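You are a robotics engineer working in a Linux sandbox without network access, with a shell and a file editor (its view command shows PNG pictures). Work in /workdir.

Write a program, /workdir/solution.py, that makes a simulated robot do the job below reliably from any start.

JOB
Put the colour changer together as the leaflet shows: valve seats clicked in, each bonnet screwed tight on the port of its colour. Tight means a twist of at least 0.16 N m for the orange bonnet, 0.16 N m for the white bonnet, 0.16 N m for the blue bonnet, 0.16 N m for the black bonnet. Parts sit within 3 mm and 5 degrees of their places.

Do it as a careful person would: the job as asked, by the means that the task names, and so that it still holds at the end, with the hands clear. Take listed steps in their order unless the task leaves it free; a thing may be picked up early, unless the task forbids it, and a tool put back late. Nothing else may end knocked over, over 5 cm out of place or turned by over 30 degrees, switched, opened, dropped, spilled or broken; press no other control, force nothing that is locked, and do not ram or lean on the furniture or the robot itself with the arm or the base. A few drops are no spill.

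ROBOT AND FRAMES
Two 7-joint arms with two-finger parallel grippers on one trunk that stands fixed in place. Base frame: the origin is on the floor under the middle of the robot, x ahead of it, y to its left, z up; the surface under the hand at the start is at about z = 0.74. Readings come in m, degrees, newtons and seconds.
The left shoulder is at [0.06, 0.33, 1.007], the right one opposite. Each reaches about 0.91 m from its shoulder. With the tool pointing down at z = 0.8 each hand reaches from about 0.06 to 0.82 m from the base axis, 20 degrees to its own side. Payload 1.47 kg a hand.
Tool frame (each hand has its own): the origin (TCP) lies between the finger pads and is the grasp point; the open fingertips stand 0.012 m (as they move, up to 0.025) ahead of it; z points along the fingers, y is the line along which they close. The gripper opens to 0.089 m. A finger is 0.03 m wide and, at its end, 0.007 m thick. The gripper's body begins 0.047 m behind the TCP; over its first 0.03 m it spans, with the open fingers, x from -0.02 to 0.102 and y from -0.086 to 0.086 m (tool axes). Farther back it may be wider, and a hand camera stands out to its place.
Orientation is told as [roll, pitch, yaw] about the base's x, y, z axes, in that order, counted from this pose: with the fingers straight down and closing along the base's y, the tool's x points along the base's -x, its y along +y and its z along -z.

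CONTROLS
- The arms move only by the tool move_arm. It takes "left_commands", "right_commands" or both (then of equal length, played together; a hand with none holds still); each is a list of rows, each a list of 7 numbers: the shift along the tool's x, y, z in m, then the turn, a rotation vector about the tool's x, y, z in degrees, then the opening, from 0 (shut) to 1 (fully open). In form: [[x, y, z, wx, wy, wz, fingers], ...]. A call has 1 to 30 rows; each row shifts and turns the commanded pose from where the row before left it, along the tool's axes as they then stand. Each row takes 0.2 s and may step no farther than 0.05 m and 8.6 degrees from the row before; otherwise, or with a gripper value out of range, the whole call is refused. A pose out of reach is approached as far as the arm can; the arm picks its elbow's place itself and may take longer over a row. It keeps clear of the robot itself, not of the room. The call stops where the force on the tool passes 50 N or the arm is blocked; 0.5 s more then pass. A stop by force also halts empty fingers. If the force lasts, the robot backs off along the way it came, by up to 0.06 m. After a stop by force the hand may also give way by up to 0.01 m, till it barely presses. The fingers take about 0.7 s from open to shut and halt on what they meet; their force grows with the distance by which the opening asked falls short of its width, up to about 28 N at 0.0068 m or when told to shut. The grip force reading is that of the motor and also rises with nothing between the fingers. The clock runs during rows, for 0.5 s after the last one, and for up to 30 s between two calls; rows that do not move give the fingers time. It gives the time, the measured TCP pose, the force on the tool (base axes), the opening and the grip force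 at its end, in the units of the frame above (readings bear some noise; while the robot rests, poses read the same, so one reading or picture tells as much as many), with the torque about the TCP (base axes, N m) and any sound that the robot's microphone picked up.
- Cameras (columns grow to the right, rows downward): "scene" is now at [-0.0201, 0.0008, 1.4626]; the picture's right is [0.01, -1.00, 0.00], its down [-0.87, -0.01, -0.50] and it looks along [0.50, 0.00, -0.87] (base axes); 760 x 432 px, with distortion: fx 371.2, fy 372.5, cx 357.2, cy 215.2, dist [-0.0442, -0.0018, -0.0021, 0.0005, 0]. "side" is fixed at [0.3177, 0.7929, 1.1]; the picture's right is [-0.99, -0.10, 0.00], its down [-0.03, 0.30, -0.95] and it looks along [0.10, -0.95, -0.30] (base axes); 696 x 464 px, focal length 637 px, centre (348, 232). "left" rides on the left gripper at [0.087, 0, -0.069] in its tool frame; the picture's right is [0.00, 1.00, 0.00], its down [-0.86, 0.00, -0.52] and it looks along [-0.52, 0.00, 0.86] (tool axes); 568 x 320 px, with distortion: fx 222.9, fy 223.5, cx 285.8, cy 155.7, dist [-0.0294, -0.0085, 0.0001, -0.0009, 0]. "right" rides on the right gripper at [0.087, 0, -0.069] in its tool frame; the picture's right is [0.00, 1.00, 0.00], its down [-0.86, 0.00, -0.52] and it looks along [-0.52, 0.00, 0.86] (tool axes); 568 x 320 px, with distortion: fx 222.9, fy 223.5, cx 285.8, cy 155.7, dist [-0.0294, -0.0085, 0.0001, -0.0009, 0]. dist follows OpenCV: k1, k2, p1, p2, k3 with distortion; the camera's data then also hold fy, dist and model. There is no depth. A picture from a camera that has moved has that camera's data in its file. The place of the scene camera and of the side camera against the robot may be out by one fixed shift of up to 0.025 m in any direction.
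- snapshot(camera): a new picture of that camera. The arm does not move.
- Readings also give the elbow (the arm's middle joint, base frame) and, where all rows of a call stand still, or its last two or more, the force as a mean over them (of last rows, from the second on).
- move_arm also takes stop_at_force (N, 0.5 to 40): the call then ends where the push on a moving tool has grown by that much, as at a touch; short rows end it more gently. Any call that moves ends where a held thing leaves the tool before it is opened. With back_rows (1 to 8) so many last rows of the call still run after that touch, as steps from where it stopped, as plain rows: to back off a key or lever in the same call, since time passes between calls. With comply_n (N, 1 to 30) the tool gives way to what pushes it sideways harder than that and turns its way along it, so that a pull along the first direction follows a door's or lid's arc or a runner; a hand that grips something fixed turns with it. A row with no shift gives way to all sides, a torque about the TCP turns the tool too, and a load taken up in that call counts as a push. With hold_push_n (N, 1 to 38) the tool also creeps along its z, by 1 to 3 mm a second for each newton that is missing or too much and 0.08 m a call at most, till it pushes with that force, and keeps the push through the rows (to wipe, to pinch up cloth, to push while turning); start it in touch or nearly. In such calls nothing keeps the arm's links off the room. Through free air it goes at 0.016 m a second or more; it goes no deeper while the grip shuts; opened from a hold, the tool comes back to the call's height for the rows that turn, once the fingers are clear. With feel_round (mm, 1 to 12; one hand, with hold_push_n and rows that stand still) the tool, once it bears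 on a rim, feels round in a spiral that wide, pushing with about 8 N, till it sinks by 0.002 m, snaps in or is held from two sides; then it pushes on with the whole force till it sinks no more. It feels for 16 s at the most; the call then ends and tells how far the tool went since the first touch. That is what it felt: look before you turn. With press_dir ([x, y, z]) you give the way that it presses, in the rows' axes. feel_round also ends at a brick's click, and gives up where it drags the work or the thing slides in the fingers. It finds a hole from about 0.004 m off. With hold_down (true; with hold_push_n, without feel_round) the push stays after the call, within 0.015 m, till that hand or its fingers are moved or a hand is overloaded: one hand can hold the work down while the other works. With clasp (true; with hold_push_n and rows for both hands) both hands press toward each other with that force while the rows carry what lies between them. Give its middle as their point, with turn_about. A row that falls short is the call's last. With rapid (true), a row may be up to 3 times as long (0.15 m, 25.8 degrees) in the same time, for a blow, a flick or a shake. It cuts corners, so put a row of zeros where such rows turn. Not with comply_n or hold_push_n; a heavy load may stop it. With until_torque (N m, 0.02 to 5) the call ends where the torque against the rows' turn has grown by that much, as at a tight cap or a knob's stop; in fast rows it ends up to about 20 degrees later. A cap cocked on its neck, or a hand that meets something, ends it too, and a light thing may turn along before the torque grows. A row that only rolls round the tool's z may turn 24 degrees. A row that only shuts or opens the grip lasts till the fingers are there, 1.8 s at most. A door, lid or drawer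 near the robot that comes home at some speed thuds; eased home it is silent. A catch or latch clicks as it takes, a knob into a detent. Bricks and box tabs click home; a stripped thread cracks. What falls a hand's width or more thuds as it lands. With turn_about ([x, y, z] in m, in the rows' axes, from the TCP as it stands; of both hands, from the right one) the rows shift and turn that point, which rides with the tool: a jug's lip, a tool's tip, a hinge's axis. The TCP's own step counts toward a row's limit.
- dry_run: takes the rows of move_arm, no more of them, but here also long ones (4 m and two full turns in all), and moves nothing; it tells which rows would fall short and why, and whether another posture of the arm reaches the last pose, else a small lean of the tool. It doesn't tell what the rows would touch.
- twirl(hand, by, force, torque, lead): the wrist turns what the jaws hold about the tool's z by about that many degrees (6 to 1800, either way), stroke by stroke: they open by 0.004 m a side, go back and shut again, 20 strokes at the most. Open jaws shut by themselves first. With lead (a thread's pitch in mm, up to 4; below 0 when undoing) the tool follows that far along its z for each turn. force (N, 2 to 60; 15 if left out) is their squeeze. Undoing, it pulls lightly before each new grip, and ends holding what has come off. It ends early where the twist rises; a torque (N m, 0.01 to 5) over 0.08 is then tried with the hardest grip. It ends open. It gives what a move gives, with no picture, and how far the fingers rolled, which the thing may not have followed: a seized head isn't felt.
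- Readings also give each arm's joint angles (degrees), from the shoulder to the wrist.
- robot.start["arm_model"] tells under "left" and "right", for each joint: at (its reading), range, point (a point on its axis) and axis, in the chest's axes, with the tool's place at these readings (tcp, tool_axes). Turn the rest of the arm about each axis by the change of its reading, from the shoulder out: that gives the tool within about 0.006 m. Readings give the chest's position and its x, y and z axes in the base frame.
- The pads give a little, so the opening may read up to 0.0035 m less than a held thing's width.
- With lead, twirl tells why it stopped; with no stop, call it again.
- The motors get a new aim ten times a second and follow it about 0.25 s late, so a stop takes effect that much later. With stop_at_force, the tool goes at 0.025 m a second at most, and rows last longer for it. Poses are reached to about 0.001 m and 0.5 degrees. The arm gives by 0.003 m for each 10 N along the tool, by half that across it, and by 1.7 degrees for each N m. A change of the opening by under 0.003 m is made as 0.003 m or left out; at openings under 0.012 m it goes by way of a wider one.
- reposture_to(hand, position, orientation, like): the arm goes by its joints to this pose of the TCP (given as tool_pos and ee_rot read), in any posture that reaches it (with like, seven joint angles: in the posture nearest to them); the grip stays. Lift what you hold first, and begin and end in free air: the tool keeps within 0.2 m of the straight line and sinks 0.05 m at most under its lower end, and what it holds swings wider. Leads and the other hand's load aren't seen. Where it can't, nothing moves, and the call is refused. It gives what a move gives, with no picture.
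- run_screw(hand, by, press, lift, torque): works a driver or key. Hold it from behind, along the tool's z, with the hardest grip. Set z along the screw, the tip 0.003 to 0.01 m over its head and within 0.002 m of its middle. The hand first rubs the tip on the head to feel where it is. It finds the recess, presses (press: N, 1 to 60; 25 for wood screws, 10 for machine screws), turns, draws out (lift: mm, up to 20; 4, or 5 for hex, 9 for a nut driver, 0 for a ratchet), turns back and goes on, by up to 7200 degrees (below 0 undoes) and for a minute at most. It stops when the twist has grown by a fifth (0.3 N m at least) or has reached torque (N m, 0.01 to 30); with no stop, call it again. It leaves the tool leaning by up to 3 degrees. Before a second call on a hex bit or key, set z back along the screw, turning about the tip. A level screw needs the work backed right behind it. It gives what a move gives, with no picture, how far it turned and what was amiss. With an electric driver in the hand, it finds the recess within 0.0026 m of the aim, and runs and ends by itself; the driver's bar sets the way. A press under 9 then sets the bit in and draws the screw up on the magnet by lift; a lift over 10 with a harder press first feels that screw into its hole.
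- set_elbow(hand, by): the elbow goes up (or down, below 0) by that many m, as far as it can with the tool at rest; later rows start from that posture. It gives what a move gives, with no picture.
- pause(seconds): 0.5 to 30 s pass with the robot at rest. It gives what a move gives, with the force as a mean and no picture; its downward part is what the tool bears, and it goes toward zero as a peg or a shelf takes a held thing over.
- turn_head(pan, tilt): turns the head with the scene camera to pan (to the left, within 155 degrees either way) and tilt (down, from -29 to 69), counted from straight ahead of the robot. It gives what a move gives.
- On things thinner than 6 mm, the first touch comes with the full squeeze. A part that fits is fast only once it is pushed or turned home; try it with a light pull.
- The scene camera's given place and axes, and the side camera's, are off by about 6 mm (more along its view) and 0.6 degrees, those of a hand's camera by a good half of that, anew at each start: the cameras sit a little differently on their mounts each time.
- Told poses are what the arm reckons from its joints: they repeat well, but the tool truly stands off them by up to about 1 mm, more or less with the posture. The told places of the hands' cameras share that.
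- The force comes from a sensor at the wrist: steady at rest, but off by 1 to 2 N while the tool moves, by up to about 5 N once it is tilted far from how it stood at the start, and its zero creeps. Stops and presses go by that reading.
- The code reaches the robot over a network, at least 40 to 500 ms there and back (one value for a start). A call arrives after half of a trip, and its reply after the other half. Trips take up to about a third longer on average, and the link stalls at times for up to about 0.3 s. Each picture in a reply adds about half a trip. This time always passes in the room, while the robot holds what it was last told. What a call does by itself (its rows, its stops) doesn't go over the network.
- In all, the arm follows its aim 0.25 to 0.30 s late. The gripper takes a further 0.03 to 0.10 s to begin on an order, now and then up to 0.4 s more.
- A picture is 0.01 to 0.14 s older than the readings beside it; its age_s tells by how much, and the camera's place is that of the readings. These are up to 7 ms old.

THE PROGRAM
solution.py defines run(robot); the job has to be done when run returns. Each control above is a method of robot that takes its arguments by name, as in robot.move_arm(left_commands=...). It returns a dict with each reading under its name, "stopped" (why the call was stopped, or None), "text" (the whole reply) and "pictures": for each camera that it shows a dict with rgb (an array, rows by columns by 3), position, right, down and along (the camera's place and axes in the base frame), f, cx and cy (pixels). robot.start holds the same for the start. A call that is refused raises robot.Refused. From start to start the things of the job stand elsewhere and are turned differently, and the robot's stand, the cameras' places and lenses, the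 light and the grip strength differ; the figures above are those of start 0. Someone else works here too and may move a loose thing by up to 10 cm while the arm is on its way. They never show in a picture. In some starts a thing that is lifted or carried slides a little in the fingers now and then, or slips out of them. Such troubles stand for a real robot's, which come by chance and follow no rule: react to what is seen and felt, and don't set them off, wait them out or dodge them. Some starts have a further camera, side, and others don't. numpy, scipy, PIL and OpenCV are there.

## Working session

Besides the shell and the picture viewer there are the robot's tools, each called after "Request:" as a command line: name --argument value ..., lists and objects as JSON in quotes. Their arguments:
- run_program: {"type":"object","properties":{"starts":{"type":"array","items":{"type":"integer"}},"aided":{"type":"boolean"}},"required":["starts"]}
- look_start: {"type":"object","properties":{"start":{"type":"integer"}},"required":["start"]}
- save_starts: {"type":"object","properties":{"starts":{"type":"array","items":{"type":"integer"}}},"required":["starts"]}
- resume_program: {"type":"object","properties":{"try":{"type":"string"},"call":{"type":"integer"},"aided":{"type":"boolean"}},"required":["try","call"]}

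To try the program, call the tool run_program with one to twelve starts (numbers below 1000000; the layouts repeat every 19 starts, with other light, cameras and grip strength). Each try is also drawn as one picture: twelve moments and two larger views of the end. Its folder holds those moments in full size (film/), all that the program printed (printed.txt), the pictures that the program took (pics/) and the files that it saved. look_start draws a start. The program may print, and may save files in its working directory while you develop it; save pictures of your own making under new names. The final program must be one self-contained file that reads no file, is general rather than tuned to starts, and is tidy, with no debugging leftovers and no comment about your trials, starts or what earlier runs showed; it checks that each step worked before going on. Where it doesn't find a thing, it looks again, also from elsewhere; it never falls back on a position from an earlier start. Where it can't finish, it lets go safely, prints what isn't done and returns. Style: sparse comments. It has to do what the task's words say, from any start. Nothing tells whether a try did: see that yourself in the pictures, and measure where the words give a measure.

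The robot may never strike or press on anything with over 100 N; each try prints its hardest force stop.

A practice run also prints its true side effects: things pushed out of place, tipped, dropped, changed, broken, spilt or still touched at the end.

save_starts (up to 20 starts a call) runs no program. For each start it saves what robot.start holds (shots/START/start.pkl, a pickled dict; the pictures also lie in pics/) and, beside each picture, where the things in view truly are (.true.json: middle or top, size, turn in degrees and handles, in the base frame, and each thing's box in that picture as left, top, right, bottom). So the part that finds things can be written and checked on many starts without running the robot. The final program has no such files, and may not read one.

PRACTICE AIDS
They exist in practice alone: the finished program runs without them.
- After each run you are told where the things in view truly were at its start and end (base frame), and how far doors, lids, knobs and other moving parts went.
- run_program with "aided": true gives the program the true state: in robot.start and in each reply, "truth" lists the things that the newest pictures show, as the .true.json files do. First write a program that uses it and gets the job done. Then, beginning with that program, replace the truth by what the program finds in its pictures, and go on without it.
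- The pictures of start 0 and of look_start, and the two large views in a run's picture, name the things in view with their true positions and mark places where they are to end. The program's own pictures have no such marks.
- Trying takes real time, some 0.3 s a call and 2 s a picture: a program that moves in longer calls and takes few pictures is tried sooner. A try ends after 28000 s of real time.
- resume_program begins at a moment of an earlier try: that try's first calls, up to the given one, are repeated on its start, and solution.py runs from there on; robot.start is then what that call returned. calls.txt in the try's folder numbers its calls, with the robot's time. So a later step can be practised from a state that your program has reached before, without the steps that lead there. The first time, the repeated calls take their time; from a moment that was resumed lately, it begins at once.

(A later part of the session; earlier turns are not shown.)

Request:
run_program --starts '[110,111,112,113,114,115,116,117,118,119]' --aided false

```text
start 110: the program ran to its end; ended at 1288 s after 796 calls; force stops 0; side effects: none; picture: runs/034_start110/film.png
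truly, at the start (base frame, m): piston needle middle [0.407, -0.021, 0.772], turned 104.0 degrees; valve spring middle [0.361, -0.033, 0.76], turned 104.0 degrees; piston needle middle [0.419, -0.07, 0.772], turned 104.0 degrees; valve spring middle [0.373, -0.081, 0.76], turned 104.0 degrees; piston needle middle [0.431, -0.118, 0.772], turned 104.0 degrees; valve spring middle [0.385, -0.13, 0.76], turned 104.0 degrees; paint strainer middle [0.433, 0.063, 0.766], turned 34.0 degrees; valve seat middle [0.602, -0.116, 0.752], turned -53.0 degrees; valve seat middle [0.496, -0.103, 0.752], turned 44.0 degrees; valve seat middle [0.51, 0.146, 0.752], turned -136.0 degrees; orange bonnet middle [0.443, 0.136, 0.757], turned 11.0 degrees; white bonnet middle [0.426, 0.356, 0.757], turned 178.0 degrees; blue bonnet middle [0.411, 0.257, 0.757], turned 105.0 degrees; black bonnet middle [0.514, -0.019, 0.757], turned 78.0 degrees; needle stand middle [0.396, -0.076, 0.757], turned -76.0 degrees; red sample middle [0.637, -0.3, 0.755], turned -87.0 degrees
truly, at the end (base frame, m): piston needle middle [0.588, 0.153, 0.81], turned 133.0 degrees; valve spring middle [0.588, 0.153, 0.832], turned 135.0 degrees; piston needle middle [0.588, 0.091, 0.81], turned 134.0 degrees; valve spring middle [0.588, 0.091, 0.832], turned 134.0 degrees; piston needle middle [0.588, 0.029, 0.81], turned 118.0 degrees; valve spring middle [0.589, 0.028, 0.832], turned 135.0 degrees; paint strainer middle [0.588, -0.032, 0.814], turned 34.0 degrees; valve seat middle [0.588, 0.091, 0.8], turned -39.0 degrees; valve seat middle [0.588, 0.029, 0.8], turned 59.0 degrees; valve seat middle [0.588, 0.153, 0.8], turned -135.0 degrees; orange bonnet middle [0.588, 0.153, 0.818], turned 86.0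 degrees; white bonnet middle [0.588, 0.091, 0.818], turned 98.0 degrees; blue bonnet middle [0.588, 0.029, 0.818], turned 86.0 degrees; black bonnet middle [0.588, -0.033, 0.818], turned 100.0 degrees; primed cover middle [0.633, 0.5, 0.755], turned -93.0 degrees; sample box right side middle [0.623, -0.553, 0.741], turned to 0.0 degrees (shut 90.0, open 0.0)
truly, parts that move: sample box right side turns from 90 (shut) to 0 (open) degrees: 0 at the start, 0 to 0 on the way, 0 at the end
The colour changer is put together.

start 111: the program ran to its end; ended at 1434 s after 884 calls; force stops 0; side effects: none; picture: runs/034_start111/film.png
truly, at the start (base frame, m): piston needle middle [0.429, -0.053, 0.772], turned 80.0 degrees; valve spring middle [0.382, -0.045, 0.76], turned 80.0 degrees; piston needle middle [0.42, -0.103, 0.772], turned 80.0 degrees; valve spring middle [0.373, -0.094, 0.76], turned 80.0 degrees; piston needle middle [0.411, -0.152, 0.772], turned 80.0 degrees; valve spring middle [0.364, -0.143, 0.76], turned 80.0 degrees; paint strainer middle [0.539, 0.328, 0.766], turned -176.0 degrees; valve seat middle [0.551, 0.278, 0.752], turned 13.0 degrees; valve seat middle [0.356, 0.119, 0.752], turned -38.0 degrees; valve seat middle [0.412, 0.013, 0.752], turned 72.0 degrees; orange bonnet middle [0.373, 0.178, 0.757], turned -168.0 degrees; white bonnet middle [0.513, 0.151, 0.757], turned -98.0 degrees; blue bonnet middle [0.441, 0.095, 0.757], turned -67.0 degrees; black bonnet middle [0.508, 0.067, 0.757], turned 91.0 degrees; needle stand middle [0.396, -0.098, 0.757], turned -100.0 degrees; red sample middle [0.637, -0.3, 0.755], turned -87.0 degrees
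truly, at the end (base frame, m): piston needle middle [0.588, 0.153, 0.81], turned 110.0 degrees; valve spring middle [0.588, 0.153, 0.832], turned 110.0 degrees; piston needle middle [0.588, 0.091, 0.81], turned 110.0 degrees; valve spring middle [0.589, 0.091, 0.832], turned 110.0 degrees; piston needle middle [0.588, 0.03, 0.81], turned 110.0 degrees; valve spring middle [0.589, 0.03, 0.832], turned 109.0 degrees; paint strainer middle [0.588, -0.033, 0.814], turned 154.0 degrees; valve seat middle [0.588, 0.153, 0.8], turned -2.0 degrees; valve seat middle [0.588, 0.029, 0.8], turned -38.0 degrees; valve seat middle [0.588, 0.091, 0.8], turned 87.0 degrees; orange bonnet middle [0.588, 0.153, 0.818], turned 87.0 degrees; white bonnet middle [0.588, 0.091, 0.818], turned -95.0 degrees; blue bonnet middle [0.588, 0.029, 0.818], turned -127.0 degrees; black bonnet middle [0.588, -0.033, 0.818], turned -93.0 degrees; primed cover middle [0.633, 0.5, 0.755], turned -93.0 degrees; primed cover middle [0.633, 0.61, 0.755], turned -88.0 degrees
truly, parts that move: sample box right side turns from 90 (shut) to 0 (open) degrees: 0 at the start, 0 to 0 on the way, 0 at the end
Setback with the white bonnet for the white port: the fingers met something on their way down to the white bonnet
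The colour changer is put together.

start 112: the program ran to its end; ended at 1397 s after 870 calls; force stops 0; side effects: none; picture: runs/034_start112/film.png
truly, at the start (base frame, m): piston needle middle [0.364, -0.113, 0.772], turned 87.0 degrees; valve spring middle [0.316, -0.111, 0.76], turned 87.0 degrees; piston needle middle [0.362, -0.163, 0.772], turned 87.0 degrees; valve spring middle [0.314, -0.161, 0.76], turned 87.0 degrees; piston needle middle [0.36, -0.213, 0.772], turned 87.0 degrees; valve spring middle [0.312, -0.211, 0.76], turned 87.0 degrees; paint strainer middle [0.38, -0.05, 0.766], turned -158.0 degrees; valve seat middle [0.239, -0.266, 0.752], turned 141.0 degrees; valve seat middle [0.393, 0.049, 0.752], turned -3.0 degrees; valve seat middle [0.424, -0.12, 0.752], turned 138.0 degrees; orange bonnet middle [0.227, 0.08, 0.757], turned -123.0 degrees; white bonnet middle [0.239, -0.062, 0.757], turned 93.0 degrees; blue bonnet middle [0.478, 0.175, 0.757], turned -8.0 degrees; black bonnet middle [0.322, 0.007, 0.757], turned 159.0 degrees; needle stand middle [0.338, -0.162, 0.757], turned -93.0 degrees; red sample middle [0.537, -0.4, 0.755], turned -87.0 degrees
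truly, at the end (base frame, m): piston needle middle [0.488, 0.053, 0.81], turned 117.0 degrees; valve spring middle [0.489, 0.053, 0.832], turned 117.0 degrees; piston needle middle [0.488, -0.009, 0.81], turned 102.0 degrees; valve spring middle [0.489, -0.01, 0.832], turned 117.0 degrees; piston needle middle [0.488, -0.071, 0.81], turned 103.0 degrees; valve spring middle [0.488, -0.072, 0.832], turned 102.0 degrees; paint strainer middle [0.488, -0.133, 0.814], turned -153.0 degrees; valve seat middle [0.488, -0.071, 0.8], turned 172.0 degrees; valve seat middle [0.488, 0.053, 0.8], turned -2.0 degrees; valve seat middle [0.488, -0.009, 0.8], turned 137.0 degrees; orange bonnet middle [0.488, 0.053, 0.818], turned -126.0 degrees; white bonnet middle [0.488, -0.009, 0.818], turned 69.0 degrees; blue bonnet middle [0.488, -0.071, 0.818], turned 145.0 degrees; black bonnet middle [0.488, -0.133, 0.818], turned 95.0 degrees; primed cover middle [0.533, 0.51, 0.755], turned -88.0 degrees; sample box right front ear middle [0.523, -0.556, 0.741], turned to -0.0 degrees (shut 90.0, open 0.0)
truly, parts that move: sample box right front ear turns from 90 (shut) to 0 (open) degrees: -0 at the start, -0 to -0 on the way, -0 at the end
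Setback with the valve seat for the white port: the fingers met something on their way down to the valve seat
The colour changer is put together.

start 113: the program ran to its end; ended at 1577 s after 957 calls; force stops 0; side effects: none; picture: runs/034_start113/film.png
truly, at the start (base frame, m): piston needle middle [0.39, -0.089, 0.772], turned 88.0 degrees; valve spring middle [0.342, -0.087, 0.76], turned 88.0 degrees; piston needle middle [0.388, -0.139, 0.772], turned 88.0 degrees; valve spring middle [0.34, -0.137, 0.76], turned 88.0 degrees; piston needle middle [0.387, -0.188, 0.772], turned 88.0 degrees; valve spring middle [0.339, -0.187, 0.76], turned 88.0 degrees; paint strainer middle [0.442, 0.289, 0.766], turned -4.0 degrees; valve seat middle [0.455, -0.184, 0.752], turned -113.0 degrees; valve seat middle [0.494, 0.112, 0.752], turned 23.0 degrees; valve seat middle [0.651, 0.206, 0.752], turned -36.0 degrees; orange bonnet middle [0.508, 0.234, 0.757], turned -45.0 degrees; white bonnet middle [0.33, 0.136, 0.757], turned -13.0 degrees; blue bonnet middle [0.432, 0.029, 0.757], turned -84.0 degrees; black bonnet middle [0.418, 0.127, 0.757], turned -177.0 degrees; needle stand middle [0.364, -0.138, 0.757], turned -92.0 degrees; red sample middle [0.637, -0.35, 0.755], turned -87.0 degrees
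truly, at the end (base frame, m): piston needle middle [0.588, 0.103, 0.81], turned 118.0 degrees; valve spring middle [0.588, 0.104, 0.832], turned 118.0 degrees; piston needle middle [0.588, 0.041, 0.81], turned 118.0 degrees; valve spring middle [0.589, 0.041, 0.832], turned 119.0 degrees; piston needle middle [0.588, -0.021, 0.81], turned 162.0 degrees; valve spring middle [0.588, -0.021, 0.832], turned 119.0 degrees; paint strainer middle [0.588, -0.082, 0.814], turned -34.0 degrees; valve seat middle [0.588, -0.021, 0.8], turned -98.0 degrees; valve seat middle [0.588, 0.103, 0.8], turned 23.0 degrees; valve seat middle [0.588, 0.041, 0.8], turned -36.0 degrees; orange bonnet middle [0.588, 0.103, 0.818], turned -1.0 degrees; white bonnet middle [0.588, 0.041, 0.818], turned -77.0 degrees; blue bonnet middle [0.588, -0.021, 0.818], turned -80.0 degrees; black bonnet middle [0.588, -0.083, 0.818], turned -180.0 degrees; primed cover middle [0.633, 0.56, 0.755], turned -88.0 degrees; sample box right front ear middle [0.623, -0.506, 0.741], turned to -0.0 degrees (shut 90.0, open 0.0)
truly, parts that move: sample box right front ear turns from 90 (shut) to 0 (open) degrees: -0 at the start, -0 to -0 on the way, -0 at the end
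Setback with the piston needle for the blue port: the piston needle slipped out of the left hand
Setback with the piston needle for the blue port: the piston needle slipped out of the left hand
The colour changer is put together.

start 114: the program ran to its end; ended at 1662 s after 995 calls; force stops 0; side effects: none; picture: runs/034_start114/film.png
truly, at the start (base frame, m): piston needle middle [0.337, -0.147, 0.772], turned 93.0 degrees; valve spring middle [0.289, -0.15, 0.76], turned 93.0 degrees; piston needle middle [0.34, -0.197, 0.772], turned 93.0 degrees; valve spring middle [0.292, -0.2, 0.76], turned 93.0 degrees; piston needle middle [0.343, -0.247, 0.772], turned 93.0 degrees; valve spring middle [0.295, -0.25, 0.76], turned 93.0 degrees; paint strainer middle [0.397, 0.131, 0.766], turned -70.0 degrees; valve seat middle [0.404, 0.202, 0.752], turned -167.0 degrees; valve seat middle [0.242, 0.059, 0.752], turned 172.0 degrees; valve seat middle [0.409, -0.185, 0.752], turned 56.0 degrees; orange bonnet middle [0.324, 0.075, 0.757], turned -6.0 degrees; white bonnet middle [0.295, -0.062, 0.757], turned 157.0 degrees; blue bonnet middle [0.449, 0.259, 0.757], turned -91.0 degrees; black bonnet middle [0.385, -0.022, 0.757], turned 29.0 degrees; needle stand middle [0.316, -0.198, 0.757], turned -87.0 degrees; leaflet middle [0.711, 0.018, 0.873], turned -103.0 degrees
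truly, at the end (base frame, m): piston needle middle [0.488, 0.053, 0.81], turned 152.0 degrees; valve spring middle [0.489, 0.052, 0.832], turned 92.0 degrees; piston needle middle [0.489, -0.009, 0.81], turned 105.0 degrees; valve spring middle [0.49, -0.009, 0.832], turned 122.0 degrees; piston needle middle [0.488, -0.071, 0.81], turned 109.0 degrees; valve spring middle [0.488, -0.071, 0.832], turned 122.0 degrees; paint strainer middle [0.488, -0.133, 0.814], turned -85.0 degrees; valve seat middle [0.488, 0.053, 0.8], turned -175.0 degrees; valve seat middle [0.488, -0.071, 0.8], turned 143.0 degrees; valve seat middle [0.488, -0.009, 0.8], turned 71.0 degrees; orange bonnet middle [0.488, 0.053, 0.818], turned 162.0 degrees; white bonnet middle [0.488, -0.009, 0.818], turned -173.0 degrees; blue bonnet middle [0.488, -0.071, 0.818], turned -128.0 degrees; black bonnet middle [0.488, -0.133, 0.818], turned -85.0 degrees; primed cover middle [0.533, 0.51, 0.755], turned -88.0 degrees; sample box right front ear middle [0.523, -0.556, 0.741], turned to -0.0 degrees (shut 90.0, open 0.0)
truly, parts that move: sample box right front ear turns from 90 (shut) to 0 (open) degrees: -0 at the start, -0 to -0 on the way, -0 at the end
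Setback with the piston needle for the orange port: the piston needle slipped out of the right hand
Setback with the piston needle for the blue port: the piston needle slipped out of the right hand
The colour changer is put together.

start 115: the program ran to its end; ended at 1416 s after 874 calls; force stops 0; side effects: none; picture: runs/034_start115/film.png
truly, at the start (base frame, m): piston needle middle [0.488, 0.06, 0.772], turned 94.0 degrees; valve spring middle [0.44, 0.057, 0.76], turned 94.0 degrees; piston needle middle [0.492, 0.01, 0.772], turned 94.0 degrees; valve spring middle [0.444, 0.007, 0.76], turned 94.0 degrees; piston needle middle [0.495, -0.039, 0.772], turned 94.0 degrees; valve spring middle [0.447, -0.043, 0.76], turned 94.0 degrees; paint strainer middle [0.541, 0.141, 0.766], turned -59.0 degrees; valve seat middle [0.521, 0.206, 0.752], turned -159.0 degrees; valve seat middle [0.411, 0.215, 0.752], turned 73.0 degrees; valve seat middle [0.457, -0.115, 0.752], turned 84.0 degrees; orange bonnet middle [0.381, 0.066, 0.757], turned -93.0 degrees; white bonnet middle [0.465, 0.127, 0.757], turned -15.0 degrees; blue bonnet middle [0.549, -0.011, 0.758], turned 70.0 degrees; black bonnet middle [0.437, 0.305, 0.757], turned -20.0 degrees; needle stand middle [0.468, 0.009, 0.757], turned -86.0 degrees
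truly, at the end (base frame, m): piston needle middle [0.638, 0.203, 0.81], turned 109.0 degrees; valve spring middle [0.638, 0.202, 0.832], turned 124.0 degrees; piston needle middle [0.638, 0.141, 0.81], turned 109.0 degrees; valve spring middle [0.639, 0.141, 0.832], turned 109.0 degrees; piston needle middle [0.639, 0.079, 0.81], turned 108.0 degrees; valve spring middle [0.639, 0.079, 0.832], turned 109.0 degrees; paint strainer middle [0.638, 0.017, 0.814], turned -59.0 degrees; valve seat middle [0.638, 0.203, 0.8], turned -160.0 degrees; valve seat middle [0.638, 0.141, 0.8], turned 71.0 degrees; valve seat middle [0.638, 0.079, 0.8], turned 114.0 degrees; orange bonnet middle [0.638, 0.203, 0.818], turned -82.0 degrees; white bonnet middle [0.638, 0.141, 0.818], turned -65.0 degrees; blue bonnet middle [0.638, 0.079, 0.818], turned 101.0 degrees; black bonnet middle [0.638, 0.017, 0.818], turned -80.0 degrees; primed cover middle [0.683, 0.55, 0.755], turned -93.0 degrees
The colour changer is put together.

start 116: the program ran to its end; ended at 1634 s after 952 calls; force stops 0; side effects: none; picture: runs/034_start116/film.png
truly, at the start (base frame, m): piston needle middle [0.397, -0.04, 0.772], turned 90.0 degrees; valve spring middle [0.349, -0.04, 0.76], turned 90.0 degrees; piston needle middle [0.397, -0.09, 0.772], turned 90.0 degrees; valve spring middle [0.349, -0.09, 0.76], turned 90.0 degrees; piston needle middle [0.397, -0.14, 0.772], turned 90.0 degrees; valve spring middle [0.349, -0.14, 0.76], turned 90.0 degrees; paint strainer middle [0.449, -0.054, 0.766], turned 43.0 degrees; valve seat middle [0.317, 0.054, 0.752], turned 118.0 degrees; valve seat middle [0.468, 0.146, 0.752], turned 80.0 degrees; valve seat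 middle [0.319, 0.262, 0.752], turned 75.0 degrees; orange bonnet middle [0.313, 0.125, 0.757], turned -100.0 degrees; white bonnet middle [0.455, 0.243, 0.757], turned 143.0 degrees; blue bonnet middle [0.423, 0.064, 0.757], turned -152.0 degrees; black bonnet middle [0.404, 0.165, 0.757], turned 110.0 degrees; needle stand middle [0.373, -0.09, 0.757], turned -90.0 degrees; red sample middle [0.587, -0.3, 0.755], turned -87.0 degrees
truly, at the end (base frame, m): piston needle middle [0.539, 0.153, 0.81], turned 90.0 degrees; valve spring middle [0.54, 0.153, 0.832], turned 90.0 degrees; piston needle middle [0.538, 0.091, 0.81], turned 90.0 degrees; valve spring middle [0.539, 0.091, 0.832], turned 90.0 degrees; piston needle middle [0.538, 0.03, 0.81], turned 105.0 degrees; valve spring middle [0.539, 0.03, 0.832], turned 90.0 degrees; paint strainer middle [0.538, -0.032, 0.814], turned 43.0 degrees; valve seat middle [0.538, 0.091, 0.8], turned 103.0 degrees; valve seat middle [0.538, 0.153, 0.8], turned 80.0 degrees; valve seat middle [0.538, 0.029, 0.8], turned 45.0 degrees; orange bonnet middle [0.538, 0.153, 0.818], turned -73.0 degrees; white bonnet middle [0.538, 0.091, 0.818], turned -129.0 degrees; blue bonnet middle [0.538, 0.029, 0.818], turned 109.0 degrees; black bonnet middle [0.538, -0.033, 0.818], turned 84.0 degrees; primed cover middle [0.583, 0.5, 0.755], turned -93.0 degrees; sample box right side middle [0.573, -0.553, 0.741], turned to 0.0 degrees (shut 90.0, open 0.0)
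truly, parts that move: sample box right side turns from 90 (shut) to 0 (open) degrees: 0 at the start, 0 to 0 on the way, 0 at the end
Setback with the blue bonnet for the blue port: the left arm can't get there
The colour changer is put together.

start 117: the program ran to its end; ended at 1459 s after 852 calls; force stops 0; side effects: none; picture: runs/034_start117/film.png
truly, at the start (base frame, m): piston needle middle [0.491, -0.153, 0.772], turned 92.0 degrees; valve spring middle [0.443, -0.155, 0.76], turned 92.0 degrees; piston needle middle [0.493, -0.203, 0.772], turned 92.0 degrees; valve spring middle [0.445, -0.205, 0.76], turned 92.0 degrees; piston needle middle [0.495, -0.253, 0.772], turned 92.0 degrees; valve spring middle [0.447, -0.255, 0.76], turned 92.0 degrees; paint strainer middle [0.523, 0.093, 0.766], turned -155.0 degrees; valve seat middle [0.491, 0.136, 0.752], turned -60.0 degrees; valve seat middle [0.488, -0.082, 0.752], turned 132.0 degrees; valve seat middle [0.547, -0.01, 0.752], turned 133.0 degrees; orange bonnet middle [0.665, 0.203, 0.757], turned 104.0 degrees; white bonnet middle [0.467, 0.034, 0.757], turned 152.0 degrees; blue bonnet middle [0.591, -0.229, 0.757], turned -66.0 degrees; black bonnet middle [0.374, 0.084, 0.757], turned 117.0 degrees; needle stand middle [0.469, -0.204, 0.757], turned -88.0 degrees
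truly, at the end (base frame, m): piston needle middle [0.638, 0.053, 0.81], turned 107.0 degrees; valve spring middle [0.639, 0.053, 0.832], turned 107.0 degrees; piston needle middle [0.639, -0.009, 0.81], turned 107.0 degrees; valve spring middle [0.639, -0.009, 0.832], turned 108.0 degrees; piston needle middle [0.638, -0.07, 0.81], turned 107.0 degrees; valve spring middle [0.639, -0.071, 0.832], turned 107.0 degrees; paint strainer middle [0.638, -0.132, 0.814], turned 176.0 degrees; valve seat middle [0.638, 0.053, 0.8], turned -53.0 degrees; valve seat middle [0.638, -0.071, 0.8], turned 148.0 degrees; valve seat middle [0.638, -0.009, 0.8], turned 151.0 degrees; orange bonnet middle [0.638, 0.053, 0.818], turned 68.0 degrees; white bonnet middle [0.638, -0.009, 0.818], turned -111.0 degrees; blue bonnet middle [0.638, -0.071, 0.818], turned 99.0 degrees; black bonnet middle [0.638, -0.133, 0.818], turned 100.0 degrees
Setback with the valve seat for the orange port: the fingers shut to 0 mm instead of on the valve seat
The colour changer is put together.

start 118: the program ran to its end; ended at 1528 s after 952 calls; force stops 0; side effects: none; picture: runs/034_start118/film.png
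truly, at the start (base frame, m): piston needle middle [0.515, -0.067, 0.772], turned 86.0 degrees; valve spring middle [0.467, -0.063, 0.76], turned 86.0 degrees; piston needle middle [0.512, -0.117, 0.772], turned 86.0 degrees; valve spring middle [0.464, -0.113, 0.76], turned 86.0 degrees; piston needle middle [0.508, -0.167, 0.772], turned 86.0 degrees; valve spring middle [0.46, -0.163, 0.76], turned 86.0 degrees; paint strainer middle [0.453, 0.359, 0.766], turned 48.0 degrees; valve seat middle [0.578, 0.392, 0.752], turned -102.0 degrees; valve seat middle [0.486, 0.026, 0.752], turned -96.0 degrees; valve seat middle [0.399, -0.108, 0.752], turned -92.0 degrees; orange bonnet middle [0.648, 0.347, 0.757], turned 65.0 degrees; white bonnet middle [0.465, 0.209, 0.757], turned -123.0 degrees; blue bonnet middle [0.427, 0.02, 0.757], turned 111.0 degrees; black bonnet middle [0.529, 0.094, 0.757], turned 23.0 degrees; needle stand middle [0.488, -0.115, 0.757], turned -94.0 degrees; primed cover middle [0.683, 0.5, 0.755], turned -93.0 degrees
truly, at the end (base frame, m): piston needle middle [0.639, 0.153, 0.81], turned 116.0 degrees; valve spring middle [0.64, 0.153, 0.832], turned 116.0 degrees; piston needle middle [0.639, 0.091, 0.81], turned 101.0 degrees; valve spring middle [0.639, 0.092, 0.832], turned 118.0 degrees; piston needle middle [0.638, 0.029, 0.81], turned 101.0 degrees; valve spring middle [0.639, 0.029, 0.832], turned 117.0 degrees; paint strainer middle [0.638, -0.032, 0.814], turned 18.0 degrees; valve seat middle [0.638, 0.091, 0.8], turned -132.0 degrees; valve seat middle [0.638, 0.153, 0.8], turned -80.0 degrees; valve seat middle [0.638, 0.029, 0.8], turned -63.0 degrees; orange bonnet middle [0.638, 0.153, 0.818], turned 52.0 degrees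; white bonnet middle [0.638, 0.091, 0.818], turned -127.0 degrees; blue bonnet middle [0.638, 0.029, 0.818], turned -95.0 degrees; black bonnet middle [0.638, -0.033, 0.818], turned 85.0 degrees; primed cover middle [0.683, 0.5, 0.755], turned -93.0 degrees
The colour changer is put together.

start 119: the program ran to its end; ended at 1617 s after 899 calls; force stops 0; side effects: none; picture: runs/034_start119/film.png
truly, at the start (base frame, m): piston needle middle [0.506, -0.111, 0.772], turned 86.0 degrees; valve spring middle [0.458, -0.107, 0.76], turned 86.0 degrees; piston needle middle [0.502, -0.161, 0.772], turned 86.0 degrees; valve spring middle [0.454, -0.157, 0.76], turned 86.0 degrees; piston needle middle [0.498, -0.211, 0.772], turned 86.0 degrees; valve spring middle [0.45, -0.207, 0.76], turned 86.0 degrees; paint strainer middle [0.378, 0.312, 0.766], turned -41.0 degrees; valve seat middle [0.333, -0.08, 0.752], turned 91.0 degrees; valve seat middle [0.345, 0.03, 0.752], turned -103.0 degrees; valve seat middle [0.367, -0.155, 0.752], turned -62.0 degrees; orange bonnet middle [0.518, 0.258, 0.757], turned 42.0 degrees; white bonnet middle [0.379, 0.119, 0.757], turned 59.0 degrees; blue bonnet middle [0.5, -0.049, 0.758], turned -123.0 degrees; black bonnet middle [0.438, -0.009, 0.757], turned 49.0 degrees; needle stand middle [0.478, -0.159, 0.757], turned -94.0 degrees; red sample middle [0.637, -0.35, 0.755], turned -87.0 degrees
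truly, at the end (base frame, m): piston needle middle [0.588, 0.104, 0.81], turned 101.0 degrees; valve spring middle [0.589, 0.104, 0.832], turned 103.0 degrees; piston needle middle [0.587, 0.041, 0.81], turned 101.0 degrees; valve spring middle [0.588, 0.042, 0.832], turned 102.0 degrees; piston needle middle [0.589, -0.02, 0.81], turned 101.0 degrees; valve spring middle [0.59, -0.02, 0.832], turned 102.0 degrees; paint strainer middle [0.588, -0.083, 0.814], turned -63.0 degrees; valve seat middle [0.588, 0.041, 0.8], turned 89.0 degrees; valve seat middle [0.588, 0.103, 0.8], turned -115.0 degrees; valve seat middle [0.588, -0.021, 0.8], turned -61.0 degrees; orange bonnet middle [0.588, 0.103, 0.818], turned 32.0 degrees; white bonnet middle [0.588, 0.041, 0.818], turned 67.0 degrees; blue bonnet middle [0.588, -0.021, 0.818], turned -167.0 degrees; black bonnet middle [0.588, -0.083, 0.818], turned 86.0 degrees; primed cover middle [0.633, 0.56, 0.755], turned -88.0 degrees; primed cover middle [0.633, 0.45, 0.755], turned -93.0 degrees
truly, parts that move: sample box right front ear turns from 90 (shut) to 0 (open) degrees: -0 at the start, -0 to -0 on the way, -0 at the end
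Setback with the orange bonnet for the orange port: the fingers shut to 0 mm instead of on the orange bonnet
The colour changer is put together.
```

```bash
cd /workdir && md5sum solution.py && ls runs/034_start113 && sed -n 1,8p runs/034_start113/calls.txt | cut -c1-300 && grep -n "0.225\|0.19\b\|TIGHT\|def tighten\|def screw" solution.py
```

```text
56caf49d18aeede6354911039c328d72  solution.py
calls.txt
film
film.png
pics
printed.txt
solution.py
1 1.1 s set_elbow
2 1.2 s dry_run
3 5.7 s move_arm
4 7.1 s set_elbow
5 7.2 s dry_run
6 11.9 s move_arm
7 13.2 s turn_head
8 13.3 s snapshot
809:        return 0.19 < self.distance(point) < 0.71
1977:TIGHT = 0.225       # N m, with a margin over the 0.16 that is asked for
2109:    def tighten(self, arm, kind, port):
2115:            step = 3 if arm.twist - zero < TIGHT - 0.03 else 2
2117:            if arm.twist - zero > TIGHT:
2122:        return twist > TIGHT - 0.035
2124:    def screw_on(self, arm, kind, port, height):
```

View /workdir/runs/034_start113/film.png

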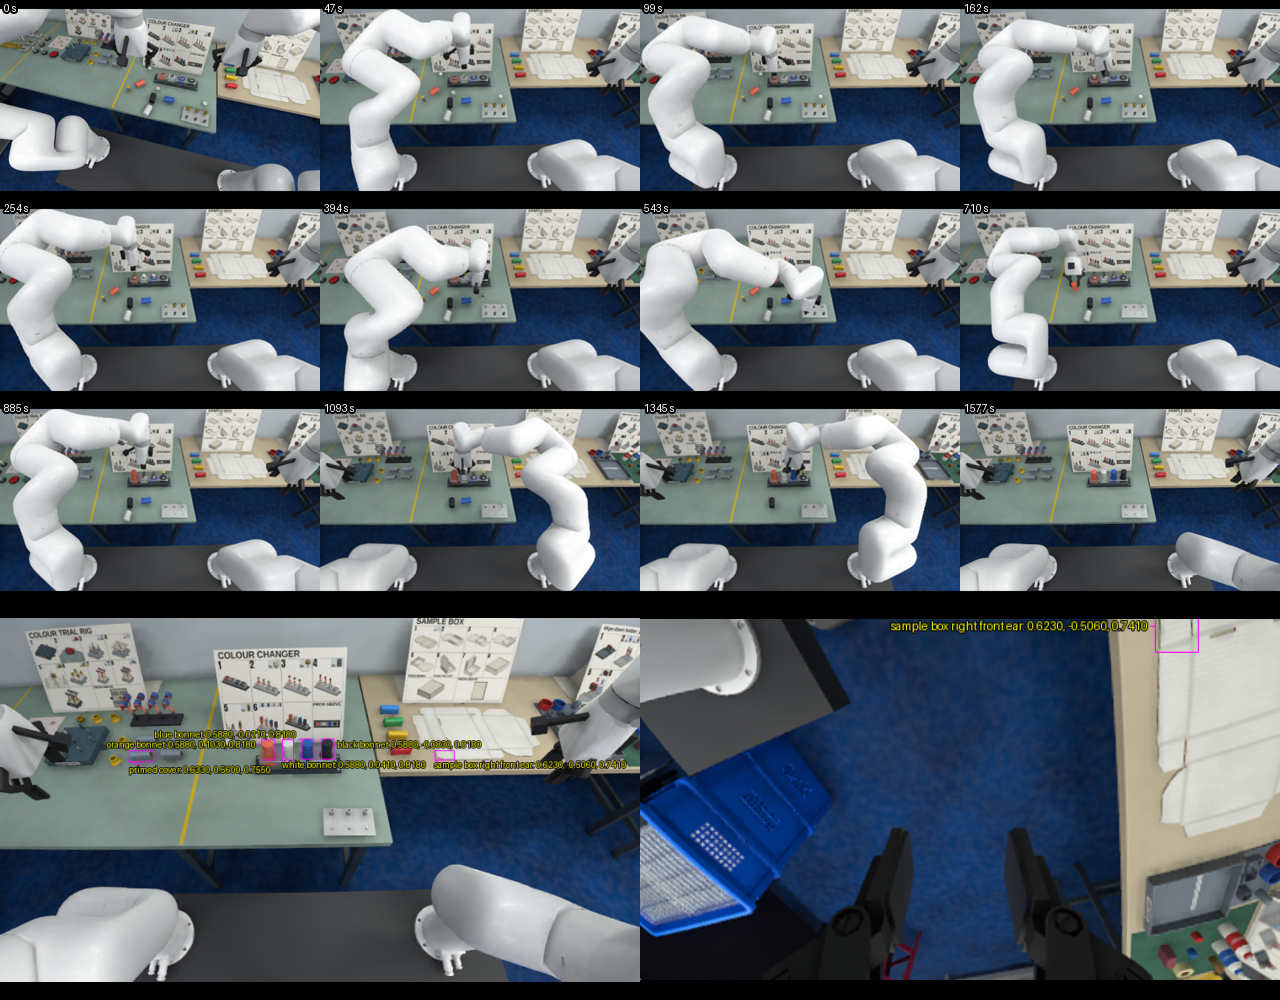

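```bash
cd /workdir && sed -n 1972,2219p solution.py
```

```text
STEPS = ([(kind, port) for kind in (SEAT, NEEDLE, SPRING) for port in ("orange", "white", "blue")]
         + [(STRAINER, "black")] + [(kind, port) for port, kind in BONNETS.items()])
THREAD_PITCH = 1.5 * MM
THREAD_LENGTH = 5 * MM
CLICK_FORCE = 37
TIGHT = 0.225       # N m, with a margin over the 0.16 that is asked for


class Job(Handler):
    def __init__(self, robot):
        super().__init__(robot)
        self.unclicked = {port for kind, port in STEPS if kind is SEAT}
        self.done = set()
        self.checked = None     # the port whose contents were felt since the last setback

    def listen(self, arm, port):
        """Notes whether a port's seat was last heard to click in or to pop out."""
        if arm.clicks:
            (self.unclicked.add if arm.clicks[-1] == "pop" else self.unclicked.discard)(port)
        arm.clicks = []

    def enter(self, move, port):
        """Brings the held part into or over its port, and tells its height over home."""
        arm, kind = move.arm, move.grip.kind
        home, entry, inside = self.world.home(kind, port), entry_height(kind), release_height(kind) + 1.5 * MM
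        in_front = self.world.manifold.axes @ [-0.075, 0, 0]
        self.hover(arm, move.put.shifted(in_front + UP * (arm.pose.place[2] - move.put.place[2])))
        arm.clicks = []
        for _ in range(3 if kind in MOUTHS else 1):
            self.check_grip(arm)
            goal = arm.held.pose(home, move.put.axes[:, 1])
            self.hover(arm, goal.raised(entry))
            self.feel_way_in(arm, goal, inside, entry, move.short)
            self.listen(arm, port)
            off = arm.pose.place - goal.place
            if kind not in MOUTHS and port in self.unclicked:
                arm.lift(0.075)
                raise Setback(f"the seat of the {port} port popped out")
            if -5 * MM < off[2] < (inside if kind in MOUTHS else 0.028) and np.linalg.norm(off[:2]) < 6.5 * MM:
                return off[2]
            arm.lift(entry + 0.025 if kind in MOUTHS else 0.075 - off[2])
        arm.barred.append(move.put)
        raise Setback(f"the {kind.name} does not go into the {port} port")

    def feel_way_in(self, arm, goal, inside, entry, short):
        """Lowers the held part, and searches while it rests on a rim: by pecks where rubbing would lever the seat."""
        pecks, end = arm.held.kind is SPRING, short or -6 * MM
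        way = np.degrees(np.arctan2(*np.cross(goal.axes[:, 1], UP)[1::-1]))
        asides = [0 * UP] + [heading(way + turn) * 3 * MM for turn in (0, 180, 60, 120, 240, 300) if pecks]
        for i, aside in enumerate(asides):
            if i:
                arm.lift(4 * MM)
            arm.lower(goal.shifted(aside).raised(end), 4, entry + 6 * MM - end)
            if arm.pose.place[2] - goal.place[2] < inside:
                return
        for _ in range(0 if pecks else 2):
            before = arm.pose.place - goal.place
            if before[2] < inside or before[2] > 0.04 or np.linalg.norm(before[:2]) > 5 * MM:
                break
            arm.press(8, arm.still(10), feel_round=5)
            if arm.pose.place[2] - goal.place[2] > before[2] - 1.5 * MM:
                break

    def fell_in(self, kind):
        """Feels whether a part that was lost over a port has stayed on it."""
        world = self.world
        last = world.last_seen.get(kind)
        for port in PORTS if last is not None and world.unfound(kind) > 0 else ():
            due = [k for k, p in STEPS if p == port and k not in world.fitted[port]]
            if (due[:1] == [kind] and np.linalg.norm((last - world.manifold.port(port))[:2]) < 0.045
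                    and self.feel_top(self.fitter(kind, port), kind, port) > -3 * MM):
                world.fitted[port].append(kind)
                return True
        return False

    def fitter(self, kind, port):
        arm = min(self.planner.fitters(kind, port) or self.arms, key=lambda a: a.pose.place[2])
        self.calibrate(arm)
        return arm

    def feel_top(self, arm, kind, port, force=0):
        """How far a part's top stands over its fitted height, after a push with the shut fingertips."""
        height = self.touch(arm, self.world.home(kind, port).at(kind.half / MM))
        if force and height > -3 * MM:
            before = arm.pose.place[2]
            arm.bear_down(force if height < 8 * MM else 8)
            height += arm.pose.place[2] - before
        self.listen(arm, port)
        arm.lift(0.03)
        return height

    def settle_part(self, kind, port):
        """Feels whether a part is home, presses on it while it or its seat isn't, and tells its height."""
        arm, allowed = self.fitter(kind, port), 2 * MM if kind in MOUTHS else THREAD_LENGTH + 2.5 * MM
        for force in (0, 8, 8):
            height = self.feel_top(arm, kind, port, CLICK_FORCE if port in self.unclicked else force)
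            if height < -3 * MM or (height < allowed and port not in self.unclicked):
                break
        if -3 * MM < height < allowed:
            self.unclicked.discard(port)
        return height

    def grasp_bonnet(self, arm, kind, port, height, roll):
        """Takes a bonnet on its thread afresh, with the wrist rolled for a stroke."""
        home = self.world.home(kind, port)
        place = home.centre + UP * (height + grips(kind)[0].centre[2])
        goal = Pose(place, pointing_down(arm.bearing(place) + roll))
        arm.set_fingers(0.046)
        if np.linalg.norm(arm.pose.place - place) < 8 * MM:
            arm.follow(arm.glide(arm.pose, goal))
            arm.raise_elbow()
        else:
            self.hover(arm, goal)
            if arm.lower(goal, 5):
                raise Setback(f"the fingers met something on their way down to the {kind.name}")
        arm.settle_at(goal)
        arm.set_fingers(0)
        if abs(arm.width - 2 * kind.radius) > 4 * MM:
            self.unfit(kind, port, "is not between the fingers")

    def turn_bonnet(self, arm, kind, port, height, degrees):
        """Turns a bonnet stroke by stroke till it binds, and tells how far it went."""
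        turned, sense = 0.0, np.sign(degrees)
        while turned < abs(degrees):
            left = float(np.clip(height - sense * THREAD_PITCH * turned / 360, 0, THREAD_LENGTH))
            self.grasp_bonnet(arm, kind, port, left, 180 + 145 * sense)
            start = arm.roll(arm.pose)
            steps = [10] * 29 if left > 2.4 * MM or sense < 0 else [10] * 14 + [5] * 30 if left > 1.6 * MM else [5] * 58
            rows = [[0, 0, sense * step * THREAD_PITCH / 360, 0, 0, sense * step, 0] for step in steps]
            reply = arm.send(rows, until_torque=0.08 if sense > 0 else 0.5)
            turned += abs(start - arm.roll(arm.pose))
            if reply["stopped"]:
                break
        arm.set_fingers(0.046)
        arm.lift(0.05, 0.015)
        return turned

    def tighten(self, arm, kind, port):
        """Turns in small steps till the wrist feels the twist at rest, and tells whether it did."""
        self.grasp_bonnet(arm, kind, port, 0, 300)
        arm.send(arm.still(3))
        zero = arm.twist
        for _ in range(40):
            step = 3 if arm.twist - zero < TIGHT - 0.03 else 2
            arm.send([[0, 0, 0, 0, 0, step, 0]] + arm.still(3))
            if arm.twist - zero > TIGHT:
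                break
        twist = arm.twist - zero
        arm.set_fingers(0.046)
        arm.lift(0.05, 0.015)
        return twist > TIGHT - 0.035

    def screw_on(self, arm, kind, port, height):
        for _ in range(4):
            turned = self.turn_bonnet(arm, kind, port, height, 360 * (height / THREAD_PITCH + 1))
            height = self.feel_top(arm, kind, port)
            if not -3 * MM < height < 9 * MM:
                break
            if height < 2 * MM and self.tighten(arm, kind, port):
                return height
            if height >= 2 * MM:
                self.turn_bonnet(arm, kind, port, height, -min(turned, 720) - 90)
                height = self.feel_top(arm, kind, port, 8)
            height = max(height, 0.0)
        else:
            raise Setback(f"the {kind.name} does not screw down tight")
        return height

    def unfit(self, kind, port, reason, height=0.0):
        """Counts a part as loose again, and lifts it off the port where it stands too high."""
        part = self.world.home(kind, port)
        self.world.fitted[port].remove(kind)
        self.done.discard((kind, port))
        if kind is SEAT:
            self.unclicked.add(port)
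        self.world.last_seen[kind] = part.centre + self.world.manifold.axes @ [-0.05, 0, 0]
        if height > 0:
            part.sunk_to, part.centre = NECK_TOP, part.centre + UP * height
            move = self.planner.fetch(part, port, 0.012)
            if move:
                self.shift_part(move)
        raise Setback(f"the {kind.name} {reason}")

    def expect_home(self, kind, port, height):
        if abs(height) > 2.5 * MM:
            self.unfit(kind, port, f"is felt {height / MM:.0f} mm off its height", height)

    def advance(self, kind, port):
        """Makes the next move toward fitting a part, and tells whether the part is now home."""
        fitted = self.world.fitted[port]
        self.move = None
        if self.fell_in(kind):
            return False
        if kind in fitted:
            height = self.settle_part(kind, port)
        else:
            if fitted and (port in self.unclicked or (kind not in MOUTHS and self.checked != port)):
                self.expect_home(fitted[-1], port, self.settle_part(fitted[-1], port))
                self.checked = port
            move = self.prepare(kind, port)
            if not move.into_port:
                self.shift_part(move)
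                return False
            self.move = move
            self.pick(move)
            height = self.enter(move, port)
            fitted.append(kind)
            if kind in MOUTHS or height > THREAD_LENGTH + 3.5 * MM:
                self.let_go(move.arm)
                height = self.settle_part(kind, port)
        if kind not in MOUTHS and -3 * MM < height < 0.01:
            height = self.screw_on(self.move.arm if self.move else self.fitter(kind, port), kind, port, height)
        self.expect_home(kind, port, height)
        return True

    def assemble(self):
        moves = collections.Counter()
        while len(self.done) < len(STEPS):
            kind, port = step = next(step for step in STEPS if step not in self.done)
            moves[step] += 1
            if moves[step] > 16:
                raise GiveUp(f"the {kind.name} could not be fitted")
            try:
                if self.advance(kind, port):
                    self.done.add(step)
            except (Setback, self.robot.Refused) as trouble:
                print(f"Setback with the {kind.name} for the {port} port: {trouble}")
                self.checked = None
                self.recover(self.move)

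    def withdraw(self):
        for action in (lambda: self.recover(self.move), *(functools.partial(self.park, arm) for arm in self.arms)):
            try:
                action()
            except (Setback, self.robot.Refused) as trouble:
                print(f"While clearing the hands: {trouble}")


def run(robot):
    job = Job(robot)
    try:
        job.survey()
        job.assemble()
        print("The colour changer is put together.")
    except (GiveUp, Setback, robot.Refused) as trouble:
        left = [f"{kind.name} ({port} port)" for kind, port in STEPS if (kind, port) not in job.done]
        print(f"Stopped: {trouble}. Not done: {', '.join(left)}")
    job.withdraw()
```

```bash
cd /workdir && python3 unused.py; echo "--- comments"; grep -n "#" solution.py | cut -c1-170; echo "--- file/debug use"; grep -nE "open\(|imwrite|imread|pickle|np\.(save|load)|truth|import " solution.py; echo "--- prints"; grep -n "print(" solution.py; for s in 110 111 112 113 114 115 116 117 118 119; do cmp -s solution.py runs/034_start$s/solution.py && echo -n "same " || echo -n "DIFF "; done; echo
```

```text
never read: ['_', 'run']
undefined: []
--- comments
30:    tubes: tuple        # (bottom, top, radius, bore radius, colour)
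32:    girth: float        # the radius that the fingers meet
33:    hold: tuple         # (bottom, top) of the stretch that the pads take
34:    bite: float         # how far the fingertips reach down that stretch
35:    home: float         # height of its middle over the table when fitted
36:    lying: tuple        # (height of its middle, slope of its axis in degrees) at rest
74:    sunk_to: float = 0.0    # the height below which it is hidden in a post or a port
75:    doubtful: bool = False  # the way it rests has yet to be seen from close by
76:    bumped: tuple = ()      # tool poses in which the hand met something on its way to it
137:# ---------------------------------------------------------------- pictures
279:        self.backdrop = np.zeros_like(self.clear)   # 1 on the manifold, 2 on its top
281:        self.shadowed = False   # under the gripper, colours and shading tell nothing
402:        # The light comes from above, so a crease shows where one of its faces looks up.
546:# ---------------------------------------------------------------- the fixed things
683:# ---------------------------------------------------------------- the arms
686:SIDEWAYS_GIVE = 0.45 * MM       # for each newton
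781:        self.barred = []        # poses that it failed to reach
942:# ---------------------------------------------------------------- what is where
978:        self.phantoms = []      # (kind, place) of sightings that a closer look disproved
979:        self.misses = []        # (kind, place) where the fingers shut on nothing
1241:# ---------------------------------------------------------------- grips and plans
1250:    slant: float        # degrees between the part's axis and the way back along the fingers
1252:    rough: bool = False  # the part will turn as the fingers shut
1316:    short: float        # how far over its final place the part is let go
1557:# ---------------------------------------------------------------- moving about and looking
1760:# ---------------------------------------------------------------- finding and handling parts
1970:# ---------------------------------------------------------------- the job
1977:TIGHT = 0.225       # N m, with a margin over the 0.16 that is asked for
1985:        self.checked = None     # the port whose contents were felt since the last setback
--- file/debug use
2:import collections
3:import copy
4:import functools
5:import itertools
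6:import re
7:from dataclasses import dataclass, replace
9:import cv2
10:import numpy as np
11:from scipy.spatial.transform import Rotation
--- prints
2198:                print(f"Setback with the {kind.name} for the {port} port: {trouble}")
2207:                print(f"While clearing the hands: {trouble}")
2215:        print("The colour changer is put together.")
2218:        print(f"Stopped: {trouble}. Not done: {', '.join(left)}")
same same same same same same same same same same 
```

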